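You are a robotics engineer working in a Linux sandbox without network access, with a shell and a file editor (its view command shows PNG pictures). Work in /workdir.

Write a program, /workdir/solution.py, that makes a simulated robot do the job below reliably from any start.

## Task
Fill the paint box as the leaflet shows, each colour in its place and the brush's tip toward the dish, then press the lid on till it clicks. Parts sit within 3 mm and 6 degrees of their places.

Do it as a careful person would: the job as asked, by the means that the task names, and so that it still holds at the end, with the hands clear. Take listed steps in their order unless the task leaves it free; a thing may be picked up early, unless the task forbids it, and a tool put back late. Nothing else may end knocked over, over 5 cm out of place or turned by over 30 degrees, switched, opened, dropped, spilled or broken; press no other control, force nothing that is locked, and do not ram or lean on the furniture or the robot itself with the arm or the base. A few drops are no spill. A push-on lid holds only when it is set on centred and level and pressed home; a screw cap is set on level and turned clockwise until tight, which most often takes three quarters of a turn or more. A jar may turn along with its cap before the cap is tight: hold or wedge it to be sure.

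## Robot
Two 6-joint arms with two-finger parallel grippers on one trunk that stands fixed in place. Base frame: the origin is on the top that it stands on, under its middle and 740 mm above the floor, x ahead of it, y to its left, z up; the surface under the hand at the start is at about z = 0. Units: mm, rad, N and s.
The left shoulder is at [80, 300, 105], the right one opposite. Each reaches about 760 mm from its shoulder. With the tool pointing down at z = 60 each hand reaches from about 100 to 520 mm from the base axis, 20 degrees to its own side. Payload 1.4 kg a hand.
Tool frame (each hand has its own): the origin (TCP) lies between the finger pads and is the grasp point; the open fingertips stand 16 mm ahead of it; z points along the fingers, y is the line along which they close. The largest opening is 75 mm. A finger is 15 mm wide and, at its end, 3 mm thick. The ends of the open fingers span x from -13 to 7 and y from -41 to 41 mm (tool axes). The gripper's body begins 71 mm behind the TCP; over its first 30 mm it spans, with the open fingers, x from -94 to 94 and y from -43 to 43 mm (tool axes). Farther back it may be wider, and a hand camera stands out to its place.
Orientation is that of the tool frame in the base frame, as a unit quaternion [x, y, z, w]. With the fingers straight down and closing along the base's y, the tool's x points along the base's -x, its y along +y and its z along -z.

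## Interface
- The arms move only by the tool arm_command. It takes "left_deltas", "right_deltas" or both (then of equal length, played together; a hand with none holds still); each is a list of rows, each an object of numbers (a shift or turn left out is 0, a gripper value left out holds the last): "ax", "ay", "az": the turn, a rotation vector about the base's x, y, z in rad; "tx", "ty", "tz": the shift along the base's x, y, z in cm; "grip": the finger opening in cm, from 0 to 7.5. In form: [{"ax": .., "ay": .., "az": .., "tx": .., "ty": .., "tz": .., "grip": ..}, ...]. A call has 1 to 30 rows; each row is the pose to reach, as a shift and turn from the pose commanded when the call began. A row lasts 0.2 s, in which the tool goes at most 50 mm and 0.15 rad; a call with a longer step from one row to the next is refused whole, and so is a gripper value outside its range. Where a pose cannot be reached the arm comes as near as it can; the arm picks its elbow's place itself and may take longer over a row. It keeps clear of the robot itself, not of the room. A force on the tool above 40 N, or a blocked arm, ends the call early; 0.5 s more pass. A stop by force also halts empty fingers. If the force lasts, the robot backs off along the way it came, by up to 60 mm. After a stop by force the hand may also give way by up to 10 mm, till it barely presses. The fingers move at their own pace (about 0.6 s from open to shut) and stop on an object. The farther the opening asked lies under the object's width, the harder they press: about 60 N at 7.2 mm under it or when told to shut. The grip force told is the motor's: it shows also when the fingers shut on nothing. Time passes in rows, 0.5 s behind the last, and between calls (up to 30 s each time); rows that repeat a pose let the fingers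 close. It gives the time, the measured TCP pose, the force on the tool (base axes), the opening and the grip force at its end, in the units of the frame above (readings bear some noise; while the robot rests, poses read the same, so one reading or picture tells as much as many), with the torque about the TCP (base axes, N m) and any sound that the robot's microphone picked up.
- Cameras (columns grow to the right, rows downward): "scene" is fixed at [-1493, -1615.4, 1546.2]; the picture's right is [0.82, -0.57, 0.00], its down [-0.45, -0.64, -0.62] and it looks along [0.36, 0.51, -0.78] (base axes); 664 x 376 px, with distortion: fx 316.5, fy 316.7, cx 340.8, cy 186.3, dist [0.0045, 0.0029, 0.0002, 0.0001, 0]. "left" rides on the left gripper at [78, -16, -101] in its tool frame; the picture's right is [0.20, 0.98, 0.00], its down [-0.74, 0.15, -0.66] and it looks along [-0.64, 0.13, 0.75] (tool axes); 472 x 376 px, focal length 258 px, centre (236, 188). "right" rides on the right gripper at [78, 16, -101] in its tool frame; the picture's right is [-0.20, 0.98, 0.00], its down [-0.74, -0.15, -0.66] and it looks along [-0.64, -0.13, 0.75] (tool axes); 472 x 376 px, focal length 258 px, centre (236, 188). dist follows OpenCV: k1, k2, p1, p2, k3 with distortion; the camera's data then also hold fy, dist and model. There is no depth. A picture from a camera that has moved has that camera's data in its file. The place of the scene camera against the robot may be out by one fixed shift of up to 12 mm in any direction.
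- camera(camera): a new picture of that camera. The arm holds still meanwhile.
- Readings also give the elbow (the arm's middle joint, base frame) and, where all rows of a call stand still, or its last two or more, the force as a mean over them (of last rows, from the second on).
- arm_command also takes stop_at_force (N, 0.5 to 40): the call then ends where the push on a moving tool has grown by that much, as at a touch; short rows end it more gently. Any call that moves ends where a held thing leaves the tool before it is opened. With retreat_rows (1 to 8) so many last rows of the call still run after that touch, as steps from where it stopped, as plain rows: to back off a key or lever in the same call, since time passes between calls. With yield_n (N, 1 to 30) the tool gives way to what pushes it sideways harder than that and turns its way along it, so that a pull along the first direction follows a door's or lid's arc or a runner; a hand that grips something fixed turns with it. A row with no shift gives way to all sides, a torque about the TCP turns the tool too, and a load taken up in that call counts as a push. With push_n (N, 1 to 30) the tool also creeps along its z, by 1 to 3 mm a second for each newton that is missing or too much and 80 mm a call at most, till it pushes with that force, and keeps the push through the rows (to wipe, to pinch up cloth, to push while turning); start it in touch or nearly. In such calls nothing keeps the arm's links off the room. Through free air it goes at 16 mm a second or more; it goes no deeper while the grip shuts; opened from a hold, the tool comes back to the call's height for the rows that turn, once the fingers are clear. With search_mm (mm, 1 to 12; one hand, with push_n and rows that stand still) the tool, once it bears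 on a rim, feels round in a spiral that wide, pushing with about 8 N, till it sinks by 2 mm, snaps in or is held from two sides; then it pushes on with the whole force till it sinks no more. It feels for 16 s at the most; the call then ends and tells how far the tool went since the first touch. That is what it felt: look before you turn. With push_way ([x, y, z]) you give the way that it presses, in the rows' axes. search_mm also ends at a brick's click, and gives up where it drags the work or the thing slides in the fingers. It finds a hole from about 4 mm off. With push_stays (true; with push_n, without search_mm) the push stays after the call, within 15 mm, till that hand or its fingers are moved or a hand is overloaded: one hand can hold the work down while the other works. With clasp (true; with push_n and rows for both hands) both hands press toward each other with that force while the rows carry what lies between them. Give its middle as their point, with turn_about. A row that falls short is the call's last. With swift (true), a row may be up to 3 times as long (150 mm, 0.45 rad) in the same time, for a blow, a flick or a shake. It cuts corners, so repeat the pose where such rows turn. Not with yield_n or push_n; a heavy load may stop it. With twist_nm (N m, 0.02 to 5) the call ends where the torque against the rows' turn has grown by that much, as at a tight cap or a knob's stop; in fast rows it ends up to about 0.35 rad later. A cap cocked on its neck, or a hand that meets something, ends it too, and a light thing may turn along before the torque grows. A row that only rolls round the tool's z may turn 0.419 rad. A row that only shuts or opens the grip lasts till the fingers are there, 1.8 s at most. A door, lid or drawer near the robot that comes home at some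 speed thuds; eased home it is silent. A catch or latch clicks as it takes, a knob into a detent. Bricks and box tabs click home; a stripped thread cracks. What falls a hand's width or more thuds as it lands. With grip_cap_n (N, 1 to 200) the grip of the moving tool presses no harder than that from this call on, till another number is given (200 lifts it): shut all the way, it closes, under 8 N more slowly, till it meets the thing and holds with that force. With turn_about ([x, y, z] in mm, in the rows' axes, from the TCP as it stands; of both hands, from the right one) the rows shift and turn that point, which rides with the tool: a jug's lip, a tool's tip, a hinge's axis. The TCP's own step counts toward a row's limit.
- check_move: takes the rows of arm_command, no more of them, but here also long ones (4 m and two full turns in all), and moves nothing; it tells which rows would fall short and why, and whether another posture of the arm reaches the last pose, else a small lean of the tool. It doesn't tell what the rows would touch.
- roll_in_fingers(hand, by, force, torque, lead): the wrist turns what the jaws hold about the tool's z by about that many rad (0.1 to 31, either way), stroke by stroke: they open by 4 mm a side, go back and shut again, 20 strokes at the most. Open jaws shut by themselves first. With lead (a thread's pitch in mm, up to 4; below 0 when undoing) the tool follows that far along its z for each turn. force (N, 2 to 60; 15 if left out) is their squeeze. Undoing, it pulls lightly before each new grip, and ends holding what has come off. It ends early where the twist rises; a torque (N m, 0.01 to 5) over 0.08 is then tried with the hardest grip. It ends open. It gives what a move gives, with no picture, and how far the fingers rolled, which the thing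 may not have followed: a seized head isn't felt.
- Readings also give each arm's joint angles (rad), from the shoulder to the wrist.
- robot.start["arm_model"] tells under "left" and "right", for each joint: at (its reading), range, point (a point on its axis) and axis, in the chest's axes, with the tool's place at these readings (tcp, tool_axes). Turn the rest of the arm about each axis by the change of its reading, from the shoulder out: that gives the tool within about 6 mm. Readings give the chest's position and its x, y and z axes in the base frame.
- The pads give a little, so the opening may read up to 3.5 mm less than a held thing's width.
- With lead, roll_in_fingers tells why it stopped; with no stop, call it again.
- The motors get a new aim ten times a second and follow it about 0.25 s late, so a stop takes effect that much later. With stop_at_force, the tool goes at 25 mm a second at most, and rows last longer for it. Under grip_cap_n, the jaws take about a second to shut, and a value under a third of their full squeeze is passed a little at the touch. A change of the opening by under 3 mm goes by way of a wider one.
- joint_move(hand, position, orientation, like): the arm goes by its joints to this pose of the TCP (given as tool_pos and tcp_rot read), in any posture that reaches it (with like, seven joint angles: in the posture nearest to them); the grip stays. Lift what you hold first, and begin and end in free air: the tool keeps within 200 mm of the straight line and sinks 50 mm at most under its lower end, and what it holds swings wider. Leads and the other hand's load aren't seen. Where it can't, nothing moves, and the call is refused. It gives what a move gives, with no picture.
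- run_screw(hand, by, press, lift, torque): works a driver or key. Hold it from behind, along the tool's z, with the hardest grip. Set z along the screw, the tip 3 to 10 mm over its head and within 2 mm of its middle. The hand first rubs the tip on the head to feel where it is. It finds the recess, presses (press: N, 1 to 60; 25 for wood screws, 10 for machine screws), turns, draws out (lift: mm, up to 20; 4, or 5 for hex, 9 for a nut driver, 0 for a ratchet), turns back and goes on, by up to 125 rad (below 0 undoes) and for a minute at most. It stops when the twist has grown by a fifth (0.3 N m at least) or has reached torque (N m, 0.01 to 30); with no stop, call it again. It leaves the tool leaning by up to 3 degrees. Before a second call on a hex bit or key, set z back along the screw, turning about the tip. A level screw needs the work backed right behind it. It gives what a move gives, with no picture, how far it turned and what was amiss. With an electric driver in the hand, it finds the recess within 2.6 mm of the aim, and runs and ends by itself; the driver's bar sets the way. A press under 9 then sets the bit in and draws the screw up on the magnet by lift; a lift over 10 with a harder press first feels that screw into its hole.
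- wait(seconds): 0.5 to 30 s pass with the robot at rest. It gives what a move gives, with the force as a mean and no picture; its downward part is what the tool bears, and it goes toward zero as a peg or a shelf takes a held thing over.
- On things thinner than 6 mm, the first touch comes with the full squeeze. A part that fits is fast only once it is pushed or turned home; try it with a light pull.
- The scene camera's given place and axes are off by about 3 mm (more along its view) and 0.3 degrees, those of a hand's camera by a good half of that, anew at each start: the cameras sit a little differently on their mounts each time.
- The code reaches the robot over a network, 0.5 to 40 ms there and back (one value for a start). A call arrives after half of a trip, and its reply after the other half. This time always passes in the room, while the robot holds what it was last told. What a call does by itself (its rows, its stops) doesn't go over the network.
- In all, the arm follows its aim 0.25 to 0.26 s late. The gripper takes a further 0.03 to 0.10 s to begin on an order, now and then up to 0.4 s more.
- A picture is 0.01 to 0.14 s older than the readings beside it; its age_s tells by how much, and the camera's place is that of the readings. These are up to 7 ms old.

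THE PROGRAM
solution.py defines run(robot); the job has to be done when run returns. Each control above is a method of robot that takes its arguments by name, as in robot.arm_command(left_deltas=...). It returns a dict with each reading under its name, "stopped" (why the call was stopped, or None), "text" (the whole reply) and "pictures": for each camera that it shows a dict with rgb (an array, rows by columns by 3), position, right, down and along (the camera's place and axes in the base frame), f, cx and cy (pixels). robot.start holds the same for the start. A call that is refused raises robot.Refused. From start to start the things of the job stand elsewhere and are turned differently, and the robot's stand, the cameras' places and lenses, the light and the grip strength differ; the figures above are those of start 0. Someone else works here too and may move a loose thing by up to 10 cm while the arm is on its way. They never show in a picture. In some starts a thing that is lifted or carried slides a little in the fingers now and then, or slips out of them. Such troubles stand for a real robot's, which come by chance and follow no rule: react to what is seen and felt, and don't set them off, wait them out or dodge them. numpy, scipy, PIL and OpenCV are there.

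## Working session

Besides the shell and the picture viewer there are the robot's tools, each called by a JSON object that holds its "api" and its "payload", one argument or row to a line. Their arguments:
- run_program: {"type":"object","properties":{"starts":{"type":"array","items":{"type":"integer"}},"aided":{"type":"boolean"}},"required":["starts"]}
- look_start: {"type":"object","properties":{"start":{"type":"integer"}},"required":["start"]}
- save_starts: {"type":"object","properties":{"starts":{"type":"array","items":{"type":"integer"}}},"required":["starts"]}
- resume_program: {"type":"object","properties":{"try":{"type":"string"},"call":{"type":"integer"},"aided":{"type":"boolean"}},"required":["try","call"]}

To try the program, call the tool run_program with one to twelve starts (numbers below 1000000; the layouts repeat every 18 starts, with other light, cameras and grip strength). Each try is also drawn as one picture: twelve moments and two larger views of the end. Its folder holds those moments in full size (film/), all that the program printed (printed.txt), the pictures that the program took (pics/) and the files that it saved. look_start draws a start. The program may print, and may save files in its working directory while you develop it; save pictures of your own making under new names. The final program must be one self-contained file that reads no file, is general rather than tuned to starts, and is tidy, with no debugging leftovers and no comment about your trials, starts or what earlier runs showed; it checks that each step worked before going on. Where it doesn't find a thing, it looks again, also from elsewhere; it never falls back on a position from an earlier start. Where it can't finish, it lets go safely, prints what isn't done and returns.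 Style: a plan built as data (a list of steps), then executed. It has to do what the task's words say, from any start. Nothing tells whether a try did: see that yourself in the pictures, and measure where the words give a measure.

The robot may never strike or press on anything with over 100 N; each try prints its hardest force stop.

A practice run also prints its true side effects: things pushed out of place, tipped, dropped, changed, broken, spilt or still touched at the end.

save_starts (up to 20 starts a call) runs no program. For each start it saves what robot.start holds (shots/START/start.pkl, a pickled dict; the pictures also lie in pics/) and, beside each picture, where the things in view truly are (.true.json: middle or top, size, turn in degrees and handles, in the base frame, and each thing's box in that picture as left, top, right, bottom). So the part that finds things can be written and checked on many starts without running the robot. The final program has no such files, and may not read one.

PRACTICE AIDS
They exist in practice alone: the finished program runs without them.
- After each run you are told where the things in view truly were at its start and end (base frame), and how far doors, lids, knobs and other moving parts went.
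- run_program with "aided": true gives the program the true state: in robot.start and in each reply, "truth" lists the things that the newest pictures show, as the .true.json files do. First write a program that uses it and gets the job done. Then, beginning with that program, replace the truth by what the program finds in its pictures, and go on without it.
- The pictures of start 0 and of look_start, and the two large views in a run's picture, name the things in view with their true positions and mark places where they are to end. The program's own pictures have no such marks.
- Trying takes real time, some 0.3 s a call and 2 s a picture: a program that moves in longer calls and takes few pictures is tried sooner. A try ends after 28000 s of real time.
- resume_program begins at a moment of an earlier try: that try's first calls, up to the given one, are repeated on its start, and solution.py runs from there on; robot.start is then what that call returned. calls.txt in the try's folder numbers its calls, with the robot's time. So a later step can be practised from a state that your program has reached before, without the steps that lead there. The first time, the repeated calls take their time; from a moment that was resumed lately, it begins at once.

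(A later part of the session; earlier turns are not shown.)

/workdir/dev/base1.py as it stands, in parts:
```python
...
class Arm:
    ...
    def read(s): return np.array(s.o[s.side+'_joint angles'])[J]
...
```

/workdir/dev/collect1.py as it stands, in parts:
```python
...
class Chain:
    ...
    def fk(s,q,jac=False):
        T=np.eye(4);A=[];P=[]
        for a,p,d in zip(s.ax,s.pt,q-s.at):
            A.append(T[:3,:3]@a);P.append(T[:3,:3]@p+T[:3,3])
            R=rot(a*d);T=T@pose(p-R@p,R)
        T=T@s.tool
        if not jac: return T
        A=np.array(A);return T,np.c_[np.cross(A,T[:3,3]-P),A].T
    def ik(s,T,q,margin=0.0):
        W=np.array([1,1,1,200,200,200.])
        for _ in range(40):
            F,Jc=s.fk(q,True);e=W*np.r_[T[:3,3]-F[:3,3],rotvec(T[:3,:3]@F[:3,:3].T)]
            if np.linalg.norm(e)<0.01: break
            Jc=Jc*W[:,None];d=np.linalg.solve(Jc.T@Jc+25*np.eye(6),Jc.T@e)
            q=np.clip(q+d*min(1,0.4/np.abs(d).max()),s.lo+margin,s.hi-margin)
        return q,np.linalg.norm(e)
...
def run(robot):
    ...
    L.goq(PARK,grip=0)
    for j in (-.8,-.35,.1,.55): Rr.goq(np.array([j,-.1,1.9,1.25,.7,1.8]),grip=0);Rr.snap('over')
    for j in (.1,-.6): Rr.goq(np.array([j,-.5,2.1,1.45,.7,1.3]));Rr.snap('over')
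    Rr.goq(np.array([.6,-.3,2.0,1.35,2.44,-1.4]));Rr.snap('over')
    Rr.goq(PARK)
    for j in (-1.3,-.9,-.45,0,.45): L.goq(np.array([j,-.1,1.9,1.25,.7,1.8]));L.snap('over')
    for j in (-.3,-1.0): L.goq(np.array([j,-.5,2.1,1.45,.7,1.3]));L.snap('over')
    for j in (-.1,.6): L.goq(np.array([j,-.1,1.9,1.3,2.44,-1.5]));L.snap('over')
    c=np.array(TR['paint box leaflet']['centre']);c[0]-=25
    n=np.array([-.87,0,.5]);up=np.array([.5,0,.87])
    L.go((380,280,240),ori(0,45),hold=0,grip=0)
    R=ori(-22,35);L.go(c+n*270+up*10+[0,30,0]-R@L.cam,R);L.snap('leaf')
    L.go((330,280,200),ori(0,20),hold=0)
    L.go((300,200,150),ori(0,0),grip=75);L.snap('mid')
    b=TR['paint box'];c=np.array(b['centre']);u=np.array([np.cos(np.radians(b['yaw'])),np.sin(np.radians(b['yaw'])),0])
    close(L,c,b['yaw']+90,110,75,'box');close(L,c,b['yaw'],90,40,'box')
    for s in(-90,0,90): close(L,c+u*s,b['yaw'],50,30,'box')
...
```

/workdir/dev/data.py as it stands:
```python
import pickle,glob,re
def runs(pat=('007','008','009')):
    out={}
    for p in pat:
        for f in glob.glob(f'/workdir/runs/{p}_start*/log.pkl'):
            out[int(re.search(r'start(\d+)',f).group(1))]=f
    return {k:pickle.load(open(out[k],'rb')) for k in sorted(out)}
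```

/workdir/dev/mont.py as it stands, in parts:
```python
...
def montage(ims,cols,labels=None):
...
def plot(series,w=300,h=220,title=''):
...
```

```bash
cd /workdir; mkdir -p src; cat > src/a_geometry.py <<'EOF'
import itertools
from dataclasses import dataclass, field

import cv2
import numpy as np
from scipy.spatial.transform import Rotation

# ---------------------------------------------------------------- geometry (mm, rad)

X, Y, Z = np.eye(3)
DOWN = np.diag([-1.0, 1.0, -1.0])


def norm(v):
    return np.linalg.norm(v, axis=-1)


def unit(v):
    return v / np.maximum(norm(v), 1e-9)[..., None]


def rot(vector):
    return cv2.Rodrigues(np.asarray(vector, float))[0]


def rotvec(matrix):
    return Rotation.from_matrix(matrix).as_rotvec()


def pose(place=(0, 0, 0), axes=np.eye(3)):
    T = np.eye(4)
    T[:3, :3], T[:3, 3] = axes, place
    return T


def flat(x, y, z=0.0, yaw=0.0):
    return pose((x, y, z), rot(Z * yaw))


def inverse(T):
    return pose(-T[:3, :3].T @ T[:3, 3], T[:3, :3].T)


def carry(T, points):
    return np.asarray(points, float) @ T[:3, :3].T + T[:3, 3]


def nudged(T, step):
    """T after a small shift and turn (six numbers) in its own frame."""
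    return T @ pose(step[:3], rot(step[3:]))


def offset(T, other):
    """The step for which nudged(T, step) is other."""
    D = inverse(T) @ other
    return np.r_[D[:3, 3], rotvec(D[:3, :3])]


def adjoint(T):
    """Turns a step in the frame T into the same step in the frame that T is given in."""
    R = T[:3, :3]
    return np.block([[R, np.cross(T[:3, 3], R.T).T], [np.zeros((3, 3)), R]])


def yaw_of(T):
    return np.arctan2(T[1, 0] - T[0, 1], T[0, 0] + T[1, 1])


def tilt_of(T):
    return np.arccos(np.clip(T[2, 2], -1, 1))


def wrap(angle, period=2 * np.pi):
    return (angle + period / 2) % period - period / 2
EOF
cat > dev/v0.py <<'EOF'
exec(open('/workdir/src/a_geometry.py').read())
from base1 import Chain,J
MOUNT=pose([77.5,-16.1,-100.8],rot([-0.5996,-0.4881,1.3036]))
def mount(side):
    s=1 if side=='left' else -1
    return np.diag([1,s,1,1])@MOUNT@np.diag([s,1,1,1])
def rect_edges(x0,x1,y0,y1,z,bright,seen,trim=1.5,tag=0):
    """bright: +1 outside brighter. seen: +1 when outward normal faces camera, -1 when away, 0 always"""
    out=[]
    for a,b,n in(((x0,y0),(x1,y0),-Y),((x0,y1),(x1,y1),Y),((x0,y0),(x0,y1),-X),((x1,y0),(x1,y1),X)):
        a=np.r_[a,z];b=np.r_[b,z];t=unit(b-a)
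        out.append((a+t*trim,b-t*trim,n*bright,n*seen,tag))
    return out
class Shape:
    def __init__(s,edges,step=2.,counts=None,chan='lum'):
        s.counts=counts or [int(min(norm(b-a)/step,12+norm(b-a)/8))+2 for a,b,*_ in edges];s.chan=chan
        s.p=np.vstack([np.linspace(e[0],e[1],n) for e,n in zip(edges,s.counts)])
        rep=lambda v:np.repeat(np.array(v),s.counts,0)
        s.t=rep([unit(e[1]-e[0]) for e in edges]);s.b=rep([e[2] for e in edges]);s.n=rep([e[3] for e in edges]);s.tag=rep([e[4] for e in edges]);s.edge=rep(range(len(edges)))
FING=[[(7,0,15),(7,1.5,15),(-7,0,15),(-7,1.5,15),(7,0,-15),(7,7,-15),(-27,0,-15)],
      [(7,0,-15),(7,7,-15),(-27,0,-15),(8,24,-54),(8,24,-72),(8,0,-72),(-60,0,-72),(-45,0,-38),(-45,15,-60)]]
class View:
    def __init__(s,pic,side,gap,M=None):
        s.rgb=pic['rgb'].astype(np.float32);s.f=pic['f'];s.c=np.array([pic['cx'],pic['cy']])-.5
        s.ch=dict(lum=s.rgb.mean(2),white=s.rgb.min(2),blue=s.rgb[...,2].copy())
        s.given=pose(pic['position'],Rotation.from_matrix(np.c_[pic['right'],pic['down'],pic['along']]).as_matrix())
        M=mount(side) if M is None else M;sg=1 if side=='left' else -1
        m=np.zeros(s.rgb.shape[:2],np.uint8)
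        hulls=[(np.array(h)+[0,gap/2,0])*[1,k,1] for h in FING for k in(1,-1)]
        hulls.append((np.array([(6,-38,-62),(6,22,-62),(6,-38,-80),(6,22,-80),(-50,-38,-62)])+[0,gap/2,0])*[1,sg,1])
        hulls.append(np.array([(x,y,z) for x in(-8,-60) for y in(-48,48) for z in(-69,-110)]))
        for h in hulls: cv2.fillConvexPoly(m,cv2.convexHull(s.pix(carry(inverse(M),h)).round().astype(np.int32)),1)
        s.hand=cv2.dilate(m,np.ones((9,9),np.uint8))>0
    def pix(s,P): return P[...,:2]/np.maximum(P[...,2:],1)*s.f+s.c
    def sample(s,img,uv): 
        uv=uv.astype(np.float32);return cv2.remap(img,uv[...,0],uv[...,1],cv2.INTER_CUBIC,borderMode=cv2.BORDER_REPLICATE)
    def outline(s,sh,T,hidden,margin=3):
        P=carry(T,sh.p);uv=s.pix(P);eye=unit(inverse(T)[:3,3]-sh.p)
        t=unit(s.pix(carry(T,sh.p+sh.t*.5))-uv);n=t[:,::-1]*[1,-1]
        n*=np.sign(((s.pix(carry(T,sh.p+sh.b*.5))-uv)*n).sum(1))[:,None]
        ok=(P[:,2]>20)&(((eye*sh.n).sum(1)>0.05)|~sh.n.any(1))&(uv>margin).all(1)&(uv<np.array(s.rgb.shape[1::-1])-1-margin).all(1)
        k=uv[ok].round().astype(int);ok[ok]=~hidden[k[:,1],k[:,0]]
        return np.flatnonzero(ok),uv[ok],n[ok],t[ok]
    def edges(s,sh,T,hidden,reach):
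        i,uv,n,t=s.outline(sh,T,hidden)
        if len(i)==0: return i,uv,n,np.zeros(0),np.zeros(0)
        d=np.arange(-reach-1,reach+1.01,.5);line=uv[:,None]+d[:,None]*n[:,None]
        v=sum(s.sample(s.ch[sh.chan],line+k*t[:,None]) for k in(-1.2,0,1.2))/3
        g=v[:,2:]-v[:,:-2];d=d[1:-1];rel=g/(v[:,1:-1]+25)
        peak=(g[:,1:-1]>=g[:,:-2])&(g[:,1:-1]>g[:,2:])
        sc=peak*np.sqrt(np.clip(rel[:,1:-1],0,None))*np.exp(-.5*(d[1:-1]/(reach*.8))**2)
        k=sc.argmax(1)+1;r=np.arange(len(i));a,b,c=g[r,k-1],g[r,k],g[r,k+1]
        dd=d[k]+.5*np.clip(.5*(a-c)/np.minimum(a-2*b+c,-1e-6),-1,1)
        w=np.clip((rel[r,k]-.015)/.06,0,1)*(sc.max(1)>0)
        return i,uv+dd[:,None]*n,n,w,dd
    def jac(s,p,T,n):
        P=carry(T,p);g=np.c_[n,-(n*P[:,:2]).sum(1)/P[:,2]]*(s.f/P[:,2:]);g=g@T[:3,:3]
        return np.c_[g,np.cross(p,g)]
    def fit(s,sh,T0,prior,hidden=None,reaches=(5,3,2,1.5),T=None):
        hidden=s.hand if hidden is None else hidden;T=T0 if T is None else T
        for reach in reaches:
            i,uv,n,w,_=s.edges(sh,T,hidden,reach)
            if len(i)<12: return None
            for it in range(3):
                r=((uv-s.pix(carry(T,sh.p[i])))*n).sum(1);A=s.jac(sh.p[i],T,n)
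                W=w/(1+(r/(reach*(.8,.45,.3)[it]))**2)**2/.6**2
                H=A.T@(A*W[:,None]);T=nudged(T,np.linalg.solve(H+prior,A.T@(W*r)+prior@offset(T,T0)))
        r=((uv-s.pix(carry(T,sh.p[i])))*n).sum(1)
        return dict(T=T,H=H,q=np.mean((np.abs(r)<.7)*(w>.15)),i=i,uv=uv,n=n,W=W,r=r,w=w)
    def coarse(s,sh,T,reach=24,turns=(-.06,-.03,0,.03,.06),scales=(.96,1,1.04)):
        L=cv2.GaussianBlur(np.log(s.ch[sh.chan]+25),(0,0),1.3);gy,gx=np.gradient(L);m=np.hypot(gx,gy);k=~s.hand/(m+.04);gx=np.pad(gx*k,reach);gy=np.pad(gy*k,reach)
        best=(-1,T);d=np.arange(-reach,reach+1,2)
        i0=s.outline(sh,T,s.hand)[0]
        if len(i0)<12: return T
        c=sh.p[i0].mean(0);C=carry(T,c)
        for a in turns:
          for sc in scales:
            U=pose(C*(sc-1))@T@pose(c)@flat(0,0,0,a)@pose(-c);i,uv,n,t=s.outline(sh,U,s.hand);uv=uv[::2].round().astype(int)+reach;n=n[::2]
            yy=uv[:,1,None,None]+d[:,None];xx=uv[:,0,None,None]+d
            S=(gx[yy,xx]*n[:,0,None,None]+gy[yy,xx]*n[:,1,None,None]).sum(0)
            if len(i) and S.max()>best[0]:
                y,x=np.unravel_index(S.argmax(),S.shape);v=unit(C);v2=unit(np.r_[C[:2]/C[2]+np.array([d[x],d[y]])/s.f,1])
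                best=(S.max(),pose(axes=rot(np.cross(v,v2)))@U)
        return best[1]
def draw(v,fits,k=3,crop=None):
    im=cv2.resize((255*(v.rgb[...,::-1]/255)**.7).astype(np.uint8),None,fx=k,fy=k,interpolation=cv2.INTER_CUBIC)
    c=cv2.findContours(cv2.resize(v.hand.astype(np.uint8),None,fx=k,fy=k),0,1)[0];cv2.drawContours(im,c,-1,(255,0,0))
    for sh,f in fits:
        if f is None: continue
        for p,r,w in zip(v.pix(carry(f['T'],sh.p[f['i']])),f['r'],f['w']):
            cv2.circle(im,tuple(((p+.5)*k-.5).round().astype(int)),1,(0,255,0) if abs(r)<.7 and w>.15 else (0,0,255),-1)
    return im[::-1,::-1]
def true_pose(e,d,name):
    t=[t for t in e['truth'] if t['name']==name]
    if not t: return None
    t=t[0];return flat(*t['centre'][:2],t['foot_top_z'][0],np.radians(t['yaw']))
def view(e,M=None): return View(e['pic'],e['side'],e['read'][e['side']+'_finger_gap'],M)
EOF
cat > /tmp/a.py <<'EOF'
import sys;sys.path.insert(0,'/workdir/dev')
from data import *;from mont import *;from v0 import *
D=runs(['009'])
sh=Shape(rect_edges(-121,121,-28,28,0,1,1,6)+rect_edges(-121,121,-28,28,8,1,-1,6))
ims=[]
for s in(16,18):
    e=[e for e in D[s]['log'] if e['tag']=='box'][0];v=view(e)
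    T=inverse(v.given)@true_pose(e,D[s],'paint box');U=v.coarse(sh,T)
    f=v.fit(sh,T,np.diag([1e-2]*3+[400]*3),T=U);print(f['q'],offset(T,f['T']).round(3))
    k=7;xs=np.arange(-125,125,1/k);ys=np.arange(32,-32,-1/k);G=np.stack(np.meshgrid(xs,ys)+(np.full((len(ys),len(xs)),10.5),),-1)
    im=v.sample(v.rgb,v.pix(carry(f['T'],G)));im=(255*(im.clip(0,255)/255)**.6).astype(np.uint8)[...,::-1].copy()
    for x in range(-120,121,10): cv2.line(im,((x+125)*k,0),((x+125)*k,12),(255,0,0));cv2.putText(im,str(x),((x+125)*k-10,24),0,.4,(255,0,0))
    for y in range(-30,31,10): cv2.line(im,(0,(32-y)*k),(12,(32-y)*k),(255,0,0))
    ims.append(im)
cv2.imwrite('/tmp/m.png',montage(ims,1))
EOF
python3 /tmp/a.py
```

```text
0.7295081967213115 [ 1.8199e+01 -1.6290e+00  8.0460e+00 -7.6000e-02 -2.8000e-02 -9.0000e-03]
0.3644067796610169 [ 3.148 13.616 -4.168 -0.144  0.034 -0.091]
```

View /tmp/m.png

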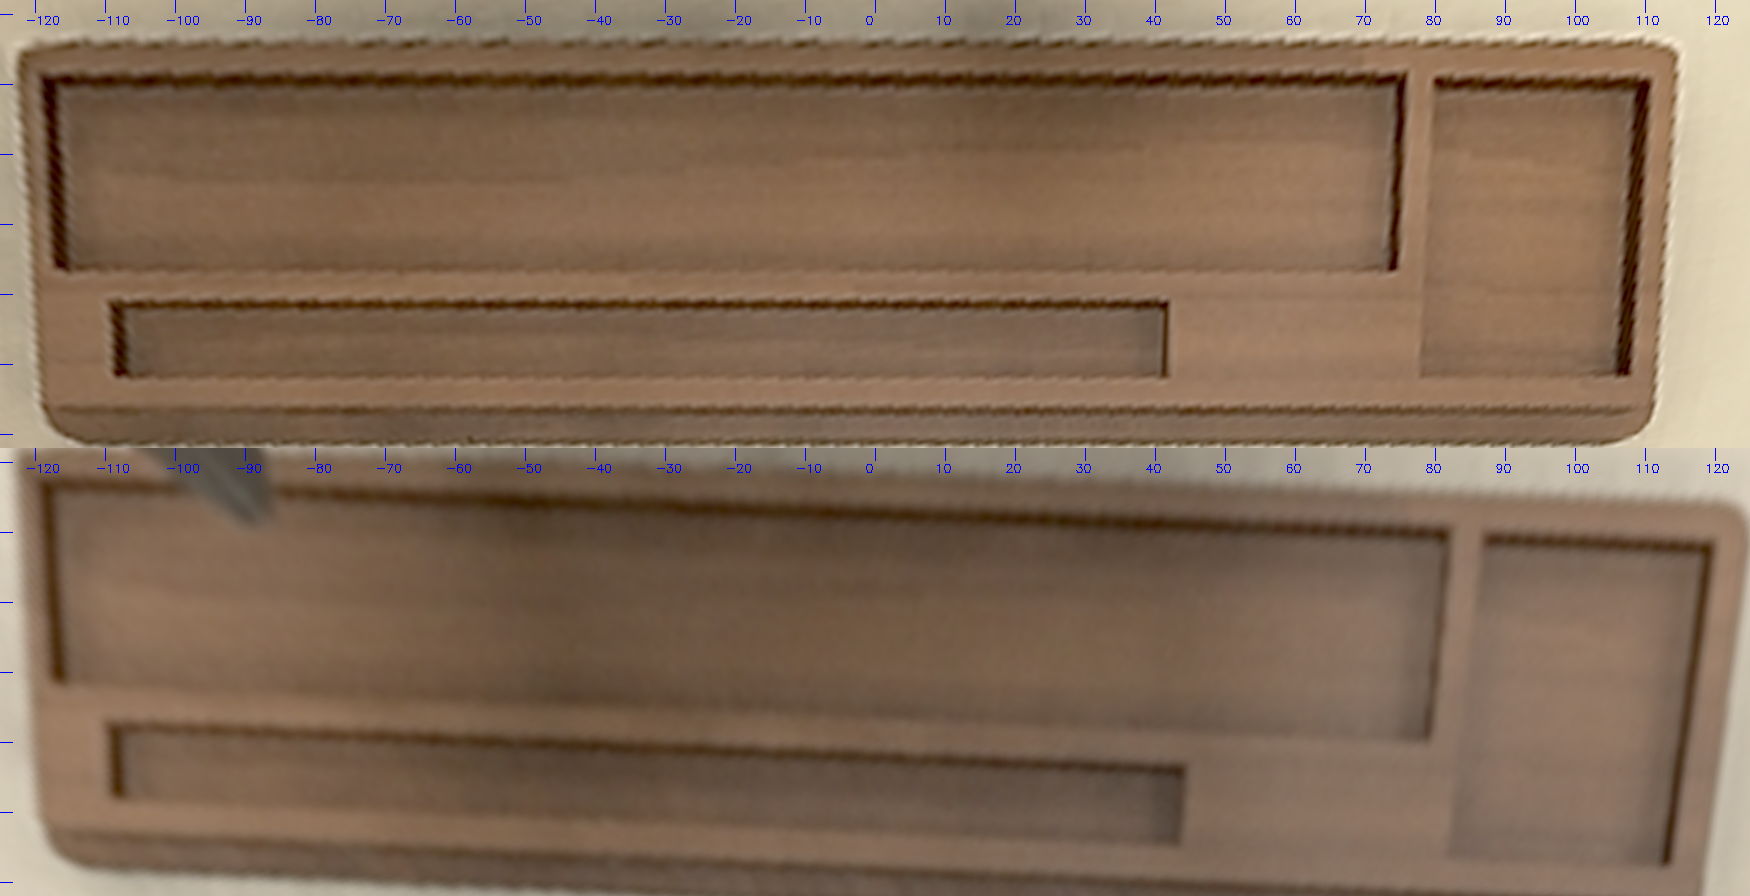

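```bash
cd /workdir; cat > dev/cal0.py <<'EOF'
import sys;sys.path.insert(0,'/workdir/dev')
from data import *;from mont import *;from v0 import *
from scipy.optimize import least_squares
np.set_printoptions(precision=1,suppress=True,linewidth=170)
def lever(c,q):
    T,Jc=c.fk(q,True);return -Jc[2]/300
def campose(c,side,q,x,given):
    q2=q+x[:6]*1e-3;q2[1:5]+=x[6:10]*1e-3*lever(c,q)[1:5]
    return nudged(c.fk(q2)@inverse(c.fk(q))@given,np.r_[x[10:13],0,0,0])
def G(e): p=e['pic'];return pose(p['position'],Rotation.from_matrix(np.c_[p['right'],p['down'],p['along']]).as_matrix())
def calib(d,side):
    c=Chain(d['start'],side);O=[]
    for e in d['log']:
        if e['side']!=side or e['tag']=='leaf': continue
        P=[];B=[]
        for t in e['truth']:
            b=t.get('box')
            if b and min(b)>0 and b[2]<472 and b[3]<376 and (t['name'].endswith('pan') or t['name'] in('mixing dish','paint box','pan rail','paint box lid')):
                P.append(carry(flat(*t['centre'][:2],np.mean(t['foot_top_z']),np.radians(t['yaw'])),np.array(list(itertools.product([-.5,.5],repeat=3)))*t['size']));B.append(b)
        if P: O.append((np.array(e['read'][side+'_joint angles'])[J],G(e),np.array(P),np.array(B)))
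    def res(x):
        R=[]
        for q,g,P,B in O:
            C=carry(inverse(campose(c,side,q,x,g)),P);u=C[...,:2]/C[...,2:]*257.8+[236,188]
            R.append(((u.min(1)+u.max(1))/2-(B[:,:2]+B[:,2:])/2).ravel())
        return np.r_[np.concatenate(R),x[:10]/40,x[10:]/2]
    r=least_squares(res,np.zeros(13),loss='soft_l1',max_nfev=12)
    return r.x,np.median(np.abs(r.fun[:-13]))*1.48,len(r.fun)
if __name__=='__main__':
    D=runs();out={}
    for s,d in D.items():
        for side in('left','right'):
            x,e,n=calib(d,side);out[s,side]=x
            if s<9: print(s,side[0],x,round(e,2),n)
    for side in('left','right'):
        A=np.array([v for k,v in out.items() if k[1]==side]);print(A.mean(0),A.std(0))
    pickle.dump(out,open('/workdir/dev/cal0.pkl','wb'))
EOF
time python3 dev/cal0.py
```

```text
Traceback (most recent call last):
  File "/workdir/dev/cal0.py", line 33, in <module>
    x,e,n=calib(d,side);out[s,side]=x
          ~~~~~^^^^^^^^
  File "/workdir/dev/cal0.py", line 27, in calib
    r=least_squares(res,np.zeros(13),loss='soft_l1',max_nfev=12)
  File "/workdir/dev/cal0.py", line 26, in res
    return np.r_[np.concatenate(R),x[:10]/40,x[10:]/2]
                 ~~~~~~~~~~~~~~^^^
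ValueError: need at least one array to concatenate

real	0m0.853s
user	0m0.826s
sys	0m0.210s
```

```bash
cd /workdir; python3 -c "
import sys;sys.path.insert(0,'dev')
from data import *
d=runs(['007'])[0]
print(d['log'][2]['truth'][:2])"
```

```text
[{'name': 'paint box', 'centre': [194.0, 157.0, 5.0], 'size': [242.0, 56.0, 10.0], 'yaw': 171.0, 'tilt': 0, 'foot_top_z': [0.0, 11.0]}, {'name': 'pan rail', 'centre': [373.0, 118.0, 4.0], 'size': [193.0, 26.0, 8.0], 'yaw': -79.0, 'tilt': 0, 'foot_top_z': [0.0, 8.0]}]
```

```bash
cd /workdir; cat >> dev/v0.py <<'EOF'
def ground(v,cam,z=0.):
    h,w=v.hand.shape;u,vv=np.meshgrid(np.arange(w),np.arange(h))
    d=np.stack([(u-v.c[0])/v.f,(vv-v.c[1])/v.f,np.ones((h,w))],-1)@cam[:3,:3].T
    k=(z-cam[2,3])/np.minimum(d[...,2],-1e-3);return cam[:3,3]+d*k[...,None]
def tint(v,cam):
    g=ground(v,cam);on=(g[...,0]>10)&(g[...,0]<680)&(g[...,1]>-450)&(g[...,1]<760)&~v.hand
    L=np.log(v.rgb+8);lum=L.mean(2);ch=L-lum[...,None]
    pale=on&(lum>np.percentile(lum[on],40));sat=ch[...,0]-ch[...,2]
    pale&=sat<=np.percentile(sat[pale],60)
    m=np.median(ch[pale],0);w=(on&(norm(ch-m)<.09)&(lum>np.median(lum[pale])-.6)).astype(np.float32)
    A=cv2.resize(np.dstack([v.rgb*w[...,None],w]),None,fx=.125,fy=.125,interpolation=cv2.INTER_AREA)
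    A=cv2.GaussianBlur(A,(0,0),2)+.02*cv2.GaussianBlur(A,(0,0),8)+1e-4*A.mean((0,1))
    bg=cv2.resize(A[...,:3]/A[...,3:],w.shape[::-1])
    return v.rgb/bg,on
EOF
cat > /tmp/a.py <<'EOF'
import sys;sys.path.insert(0,'/workdir/dev')
from data import *;from mont import *;from v0 import *
D=runs();ims=[]
for s,k in((3,9),(12,9),(13,10),(17,3),(9,8),(5,2),(16,10),(14,3)):
    e=D[s]['log'][k];v=view(e);t,on=tint(v,v.given)
    im=(t*180).clip(0,255).astype(np.uint8);im[~on]//=2;ims.append(im[::-1,::-1,::-1])
cv2.imwrite('/tmp/m.png',montage(ims,4))
EOF
python3 /tmp/a.py
```

```text
(no output)
```

View /tmp/m.png

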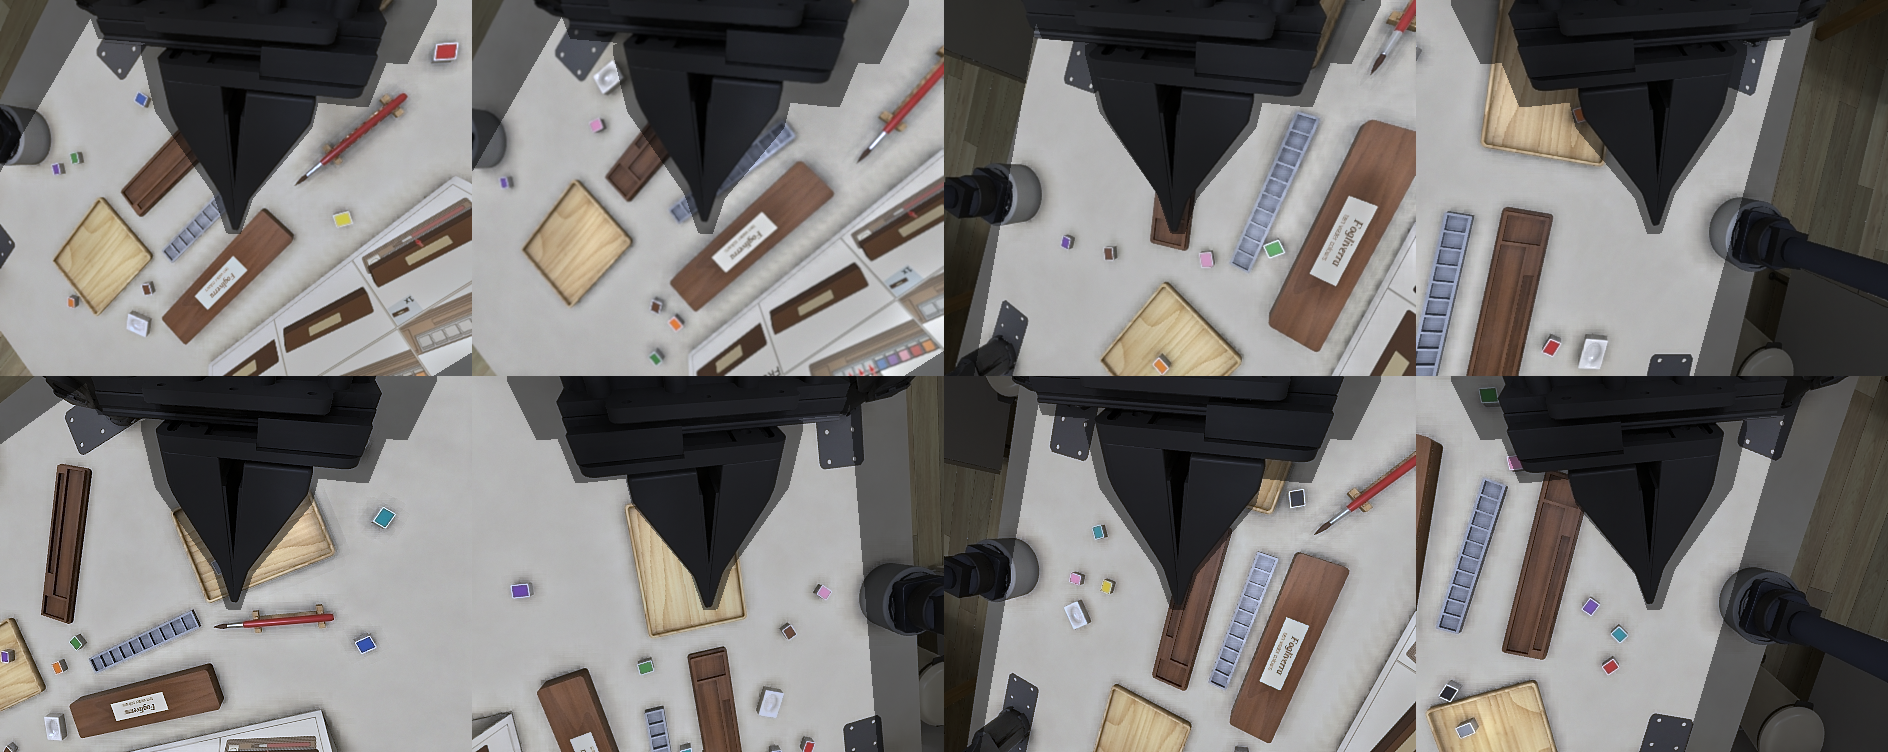

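```bash
cd /workdir; cat > dev/cal0.py <<'EOF'
import sys;sys.path.insert(0,'/workdir/dev')
from data import *;from mont import *;from v0 import *
from scipy.optimize import least_squares
np.set_printoptions(precision=1,suppress=True,linewidth=170)
REF=dict(yellow=(215,205,55),orange=(225,120,50),red=(175,45,50),pink=(210,130,185),purple=(110,70,165),blue=(50,75,165),teal=(50,135,150),green=(65,135,70),brown=(105,65,50),black=(40,42,52),tray=(200,175,125),rail=(135,140,165),table=(170,170,170),shade=(110,110,110))
def feat(t):
    L=np.log(t+.08);m=L.mean(-1,keepdims=True);return L-m*.7
def blobs(v):
    t,on=tint(v,v.given);F=feat(t);R=feat(np.array(list(REF.values()))/180)
    lab=((R**2).sum(1)-2*F@R.T).argmin(2);g=ground(v,v.given,11)
    ar=norm(np.cross(np.gradient(g,axis=0),np.gradient(g,axis=1)));out=[]
    for k,n in enumerate(list(REF)[:10]):
        N,cc,st,ce=cv2.connectedComponentsWithStats(((lab==k)&on).astype(np.uint8))
        A=np.bincount(cc.ravel(),ar.ravel())
        for i in range(1,N):
            x,y,w,h,_=st[i]
            if 130<A[i]<420 and min(x,y)>2 and x+w<470 and y+h<374 and not v.hand[y-1:y+h+1,x-1:x+w+1].any(): out.append((n,ce[i]))
    return out
def lever(c,q):
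    T,Jc=c.fk(q,True);return -Jc[2]/300
def campose(c,side,q,x,given):
    q2=q+x[:6]*1e-3;q2[1:5]+=x[6:10]*1e-3*lever(c,q)[1:5]
    return nudged(c.fk(q2)@inverse(c.fk(q))@given,np.r_[x[10:13],0,0,0])
def calib(d,side):
    c=Chain(d['start'],side);O=[]
    for e in d['log']:
        if e['side']!=side or e['tag']=='leaf': continue
        P=[];B=[];v=view(e)
        for n,u in blobs(v):
            T=true_pose(e,d,n+' paint pan')
            if T is not None and norm(v.pix(carry(inverse(v.given),T[:3,3]+[0,0,10.5]))-u)<45: P.append(T[:3,3]+[0,0,10.5]);B.append(u)
        if P: O.append((np.array(e['read'][side+'_joint angles'])[J],v.given,np.array(P),np.array(B)))
    def res(x):
        R=[]
        for q,g,P,B in O:
            R.append((v.pix(carry(inverse(campose(c,side,q,x,g)),P))-B).ravel())
        return np.r_[np.concatenate(R),x[:10]/40,x[10:]/2]
    r=least_squares(res,np.zeros(13),loss='soft_l1',max_nfev=25,x_scale=10)
    return r.x,np.median(np.abs(r.fun[:-13]))*1.48,len(r.fun)
if __name__=='__main__':
    D=runs();out={}
    for s,d in D.items():
        for side in('left','right'):
            x,e,n=calib(d,side);out[s,side]=x
            if s<6: print(s,side[0],x,round(e,2),n)
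    for side in('left','right'):
        A=np.array([v for k,v in out.items() if k[1]==side]);print(A.mean(0),A.std(0))
    pickle.dump(out,open('/workdir/dev/cal0.pkl','wb'))
EOF
time python3 dev/cal0.py
```

```text
0 l [ 10.8   4.6  16.2   9.6  49.5 161.3  -4.7 -19.1 -40.9 -40.   -1.6   1.   -0.8] 1.71 73
0 r [ -1.6   1.4 -11.9  -0.6  -2.1   3.8  -1.4  11.4   8.2  11.9   0.1   0.7   0.3] 0.71 43
1 l [  4.1   1.8  23.9  19.   16.6 -65.4   3.6 -39.3  35.5 -27.2  -0.2   0.7   2.5] 2.0 129
1 r [-18.2  29.9 -42.2  35.8   3.6 -32.3   0.5  28.3  -7.1 -45.9   3.8  -1.8  -2. ] 1.05 43
2 l [  0.5  76.  -23.3  26.2  32.2  39.  -44.   -4.3  55.1  -7.7  -2.6  -0.5  -8.1] 1.34 63
2 r [ 10.3  -5.8   4.7  -7.4  22.1 -25.1  11.8 -15.  -23.4  20.1   1.   -1.7  -0.1] 0.81 47
3 l [-11.6  70.2 -18.7  11.2 -13.5  17.6 -55.7  15.9  96.3  19.    0.5  -4.3  -1.6] 3.75 79
3 r [  4.7  28.1 -15.5  12.4   9.9 -57.6 -13.8  -4.2 -38.6   9.4   0.6  -0.9   1.5] 0.68 51
4 l [ -5.9  14.3  49.9  -0.1  -6.7 -20.6  -9.1 -56.   15.3 -20.9   1.2   2.5  -1.7] 1.83 147
4 r [  3.  -12.2 -36.2  -0.7 -52.7  15.6  43.7  -4.9 -26.6 148.8   0.2  -1.1   0.8] 1.73 57
5 l [ 20.   12.2 -30.6  16.9  65.3  36.3  -2.9  19.7 -42.  -28.5   0.4  -0.7   2. ] 2.22 109
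5 r [ 24.8 -18.6  -1.1 -16.9  28.1 -36.5  15.   -2.    4.2   5.6   2.7   1.6  -1.3] 1.47 75
[  1.   17.2   5.3   6.9  14.7  21.4  -9.7  -8.3   1.9 -19.7  -0.6   0.8  -0.4] [13.3 30.4 25.1 25.2 29.8 64.1 20.3 27.1 43.2 23.   1.5  2.2  4.7]
[ -0.5  14.2 -14.    9.3   8.1 -12.9  -0.2   6.9  -3.9  -6.6   1.4  -0.   -1.5] [13.6 30.7 22.5 36.1 23.7 35.2 23.7 17.6 33.7 56.9  1.6  2.2  2.2]
real	1m7.465s
user	1m5.380s
sys	0m4.243s
```

```bash
cd /workdir; cat > dev/geo.py <<'EOF'
import sys;sys.path.insert(0,'/workdir/dev')
from cal0 import *
np.set_printoptions(precision=2)
def recess(x0,x1,y0,y1,top,bot,tag=0): return rect_edges(x0,x1,y0,y1,top,1,0,2,tag)+rect_edges(x0,x1,y0,y1,bot,-1,-1,3.5,tag)
def box_e(p):
    return rect_edges(-121,121,-p['w'],p['w'],0,1,1,6)+rect_edges(-121,121,-p['w'],p['w'],p['slab'],1,-1,6)+\
      recess(p['rx0'],p['rx1'],p['ry0'],p['ry1'],p['top'],p['rz'])+recess(p['dx0'],p['dx1'],p['dy0'],p['dy1'],p['top'],p['dz'])+recess(p['bx0'],p['bx1'],p['by0'],p['by1'],p['top'],p['bz'])+\
      rect_edges(-p['ex'],p['ex'],-p['ey'],p['ey'],p['top'],-1,1,5)
def rail_e(p):
    return sum([recess((k-4.5)*p['pitch']-p['a'],(k-4.5)*p['pitch']+p['a'],-p['b'],p['b'],8,p['z']) for k in range(10)],[])+rect_edges(-p['l'],p['l'],-p['w'],p['w'],8,-1,1)+rect_edges(-p['l'],p['l'],-p['w'],p['w'],p['z0'],1,1)
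def lid_e(p):
    return rect_edges(-121,121,-p['w'],p['w'],0,1,1,6)+rect_edges(-121,121,-p['w'],p['w'],p['h'],1,-1,6)+rect_edges(p['x0'],p['x1'],p['y0'],p['y1'],p['top'],-1,0)
MOD={'paint box':(box_e,dict(w=28,slab=8.5,top=10.5,rx0=-115.5,rx1=79.5,ry0=-6,ry1=22,rz=7.5,dx0=84,dx1=115.5,dy0=-20.5,dy1=21.5,dz=7.5,bx0=-107,bx1=46.5,by0=-20.5,by1=-10,bz=8,ex=119,ey=26),['box'],[]),
'pan rail':(rail_e,dict(pitch=19,a=8.5,b=10,z=4,l=96.5,w=13,z0=0),['pan rail','box','mid'],['pitch']),
'paint box lid':(lid_e,dict(w=28,h=20,top=21,x0=-45,x1=45,y0=-15,y1=15),['paint box lid','pan rail','mid','over'],[])}
def refine(name,D,CAL,rounds=4):
    fn,p,tags,fixed=MOD[name];p=dict(p);V=[]
    sh=Shape(fn(p));prior=np.diag([1e-2]*3+[300]*3)
    for s,d in D.items():
        for e in d['log']:
            T=true_pose(e,d,name)
            if e['tag'] in tags and T is not None:
                c=Chain(d['start'],e['side']);v=view(e);cam=campose(c,e['side'],np.array(e['read'][e['side']+'_joint angles'])[J],CAL[s,e['side']],v.given)
                T=inverse(cam)@T
                if len(v.outline(sh,T,v.hand)[0])>.3*len(sh.p) and norm(T[:3,3])<380: V.append([v,T,None])
    keys=[k for k in p if k not in fixed]
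    for it in range(rounds):
        sh=Shape(fn(p),counts=sh.counts);dP=[Shape(fn({**p,k:p[k]+.01}),counts=sh.counts).p for k in keys]
        H=np.eye(len(keys))*.5;g=np.zeros(len(keys));Q=[];F=[]
        for x in V:
            v,T,U=x;f=v.fit(sh,T,prior,T=v.coarse(sh,T,14) if U is None else U,reaches=(4,3,3,2,2,1.5,1.5));F.append(f)
            if f is None: continue
            Q.append(f['q']);x[2]=f['T'] if f['q']>.7 else None
        for x,f in zip(V,F):
            if f is None or f['q']<np.percentile(Q,45): continue
            v=x[0];i=f['i'];u0=v.pix(carry(f['T'],sh.p[i]))
            B=np.array([((v.pix(carry(f['T'],q[i]))-u0)*f['n']).sum(1)/.01 for q in dP]).T;A=v.jac(sh.p[i],f['T'],f['n']);W=f['W'][:,None]
            B=B-A@np.linalg.solve(f['H']+prior*.01,A.T@(W*B));H+=B.T@(W*B);g+=B.T@(f['W']*f['r'])
        for k,dv in zip(keys,np.linalg.solve(H,g)): p[k]+=dv*1.2
        print(name,len(Q),np.percentile(Q,[10,50,90]))
    print({k:round(float(v),2) for k,v in p.items()});return p,V,F,sh
if __name__=='__main__':
    D=runs();CAL=pickle.load(open('/workdir/dev/cal0.pkl','rb'));out={}
    for n in MOD: out[n]=refine(n,D,CAL,6)[0]
    pickle.dump(out,open('/workdir/dev/geo.pkl','wb'))
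EOF
time python3 dev/geo.py | awk 'NR%7==1||NR%7==6||NR%7==0'
```

```text
paint box 84 [0.65 0.75 0.8 ]
paint box 84 [0.8  0.93 1.  ]
{'w': 27.77, 'slab': 6.18, 'top': 10.83, 'rx0': -114.79, 'rx1': 79.65, 'ry0': -5.9, 'ry1': 20.91, 'rz': 6.81, 'dx0': 83.39, 'dx1': 114.3, 'dy0': -20.55, 'dy1': 20.42, 'dz': 6.89, 'bx0': -107.01, 'bx1': 46.76, 'by0': -20.63, 'by1': -9.83, 'bz': 6.84, 'ex': 117.95, 'ey': 24.66}
pan rail 135 [0.87 0.96 1.  ]
pan rail 135 [0.93 0.98 1.  ]
{'pitch': 19.0, 'a': 8.35, 'b': 9.81, 'z': 3.95, 'l': 96.54, 'w': 13.03, 'z0': 0.86}
paint box lid 81 [0.72 0.84 0.93]
paint box lid 81 [0.82 0.88 0.99]
{'w': 27.94, 'h': 19.79, 'top': 20.35, 'x0': -45.31, 'x1': 45.27, 'y0': -13.29, 'y1': 13.5}
real	0m25.011s
user	0m24.337s
sys	0m0.872s
```

```bash
cd /workdir
cat > dev/cal1.py <<'EOF'
import sys;sys.path.insert(0,'/workdir/dev')
from geo import *
GEO=pickle.load(open('/workdir/dev/geo.pkl','rb'))
SH={n:Shape(MOD[n][0](GEO[n])) for n in GEO}
if __name__=='__main__':
  D=runs(['010']);CAL=pickle.load(open('/workdir/dev/cal0.pkl','rb'));ims=[]
  for s,d in D.items():
    c=Chain(d['start'],'left');corr=None;E=[];Q=[];qs=[]
    W={n:true_pose(d['log'][0],d,n) for n in SH}
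    sh=Shape(sum([[(carry(W[n],a),carry(W[n],b),W[n][:3,:3]@br,W[n][:3,:3]@nn,t) for a,b,br,nn,t in MOD[n][0](GEO[n])] for n in ('paint box','pan rail')],[]))
    for e in d['log']:
        v=view(e);q=np.array(e['read']['left_joint angles'])[J]
        q=c.ik(v.given@inverse(MOUNT),q)[0]
        cam=campose(c,'left',q,CAL[s,'left'],v.given)
        if corr is None:
            T=inverse(cam);f=v.fit(sh,T,np.diag([1e-4]*3+[30]*3),T=v.coarse(sh,T,20),reaches=(5,4,4,3,3,2,2,2));corr=f['T']@cam
        T=corr@inverse(cam);f=v.fit(sh,T,np.diag([1e-4]*3+[30]*3),T=v.coarse(sh,T,8,(0,),(1,)),reaches=(4,3,3,2,2,2))
        E.append(c.ik(inverse(f['T'])@inverse(MOUNT),q)[0]-q);Q.append(q);qs.append(f['q'])
    E=np.array(E);Q=np.array(Q);print(np.percentile(qs,[0,50]),np.median(E,0)*1e3)
    for j in range(6): ims.append(plot([(E[:,j]-np.median(E[:,j]))*1e3,(Q[:,j]-Q[:,j].mean())*200],title=f'j{j}'))
  cv2.imwrite('/tmp/m.png',montage(ims,6))
EOF
python3 dev/cal1.py
```

```text
[0.64 0.66] [ -6.56  37.52 -15.46  -1.08  19.45  20.77]
[0.95 0.97] [-28.9   37.09 -16.02  32.14 -12.29 -22.46]
```

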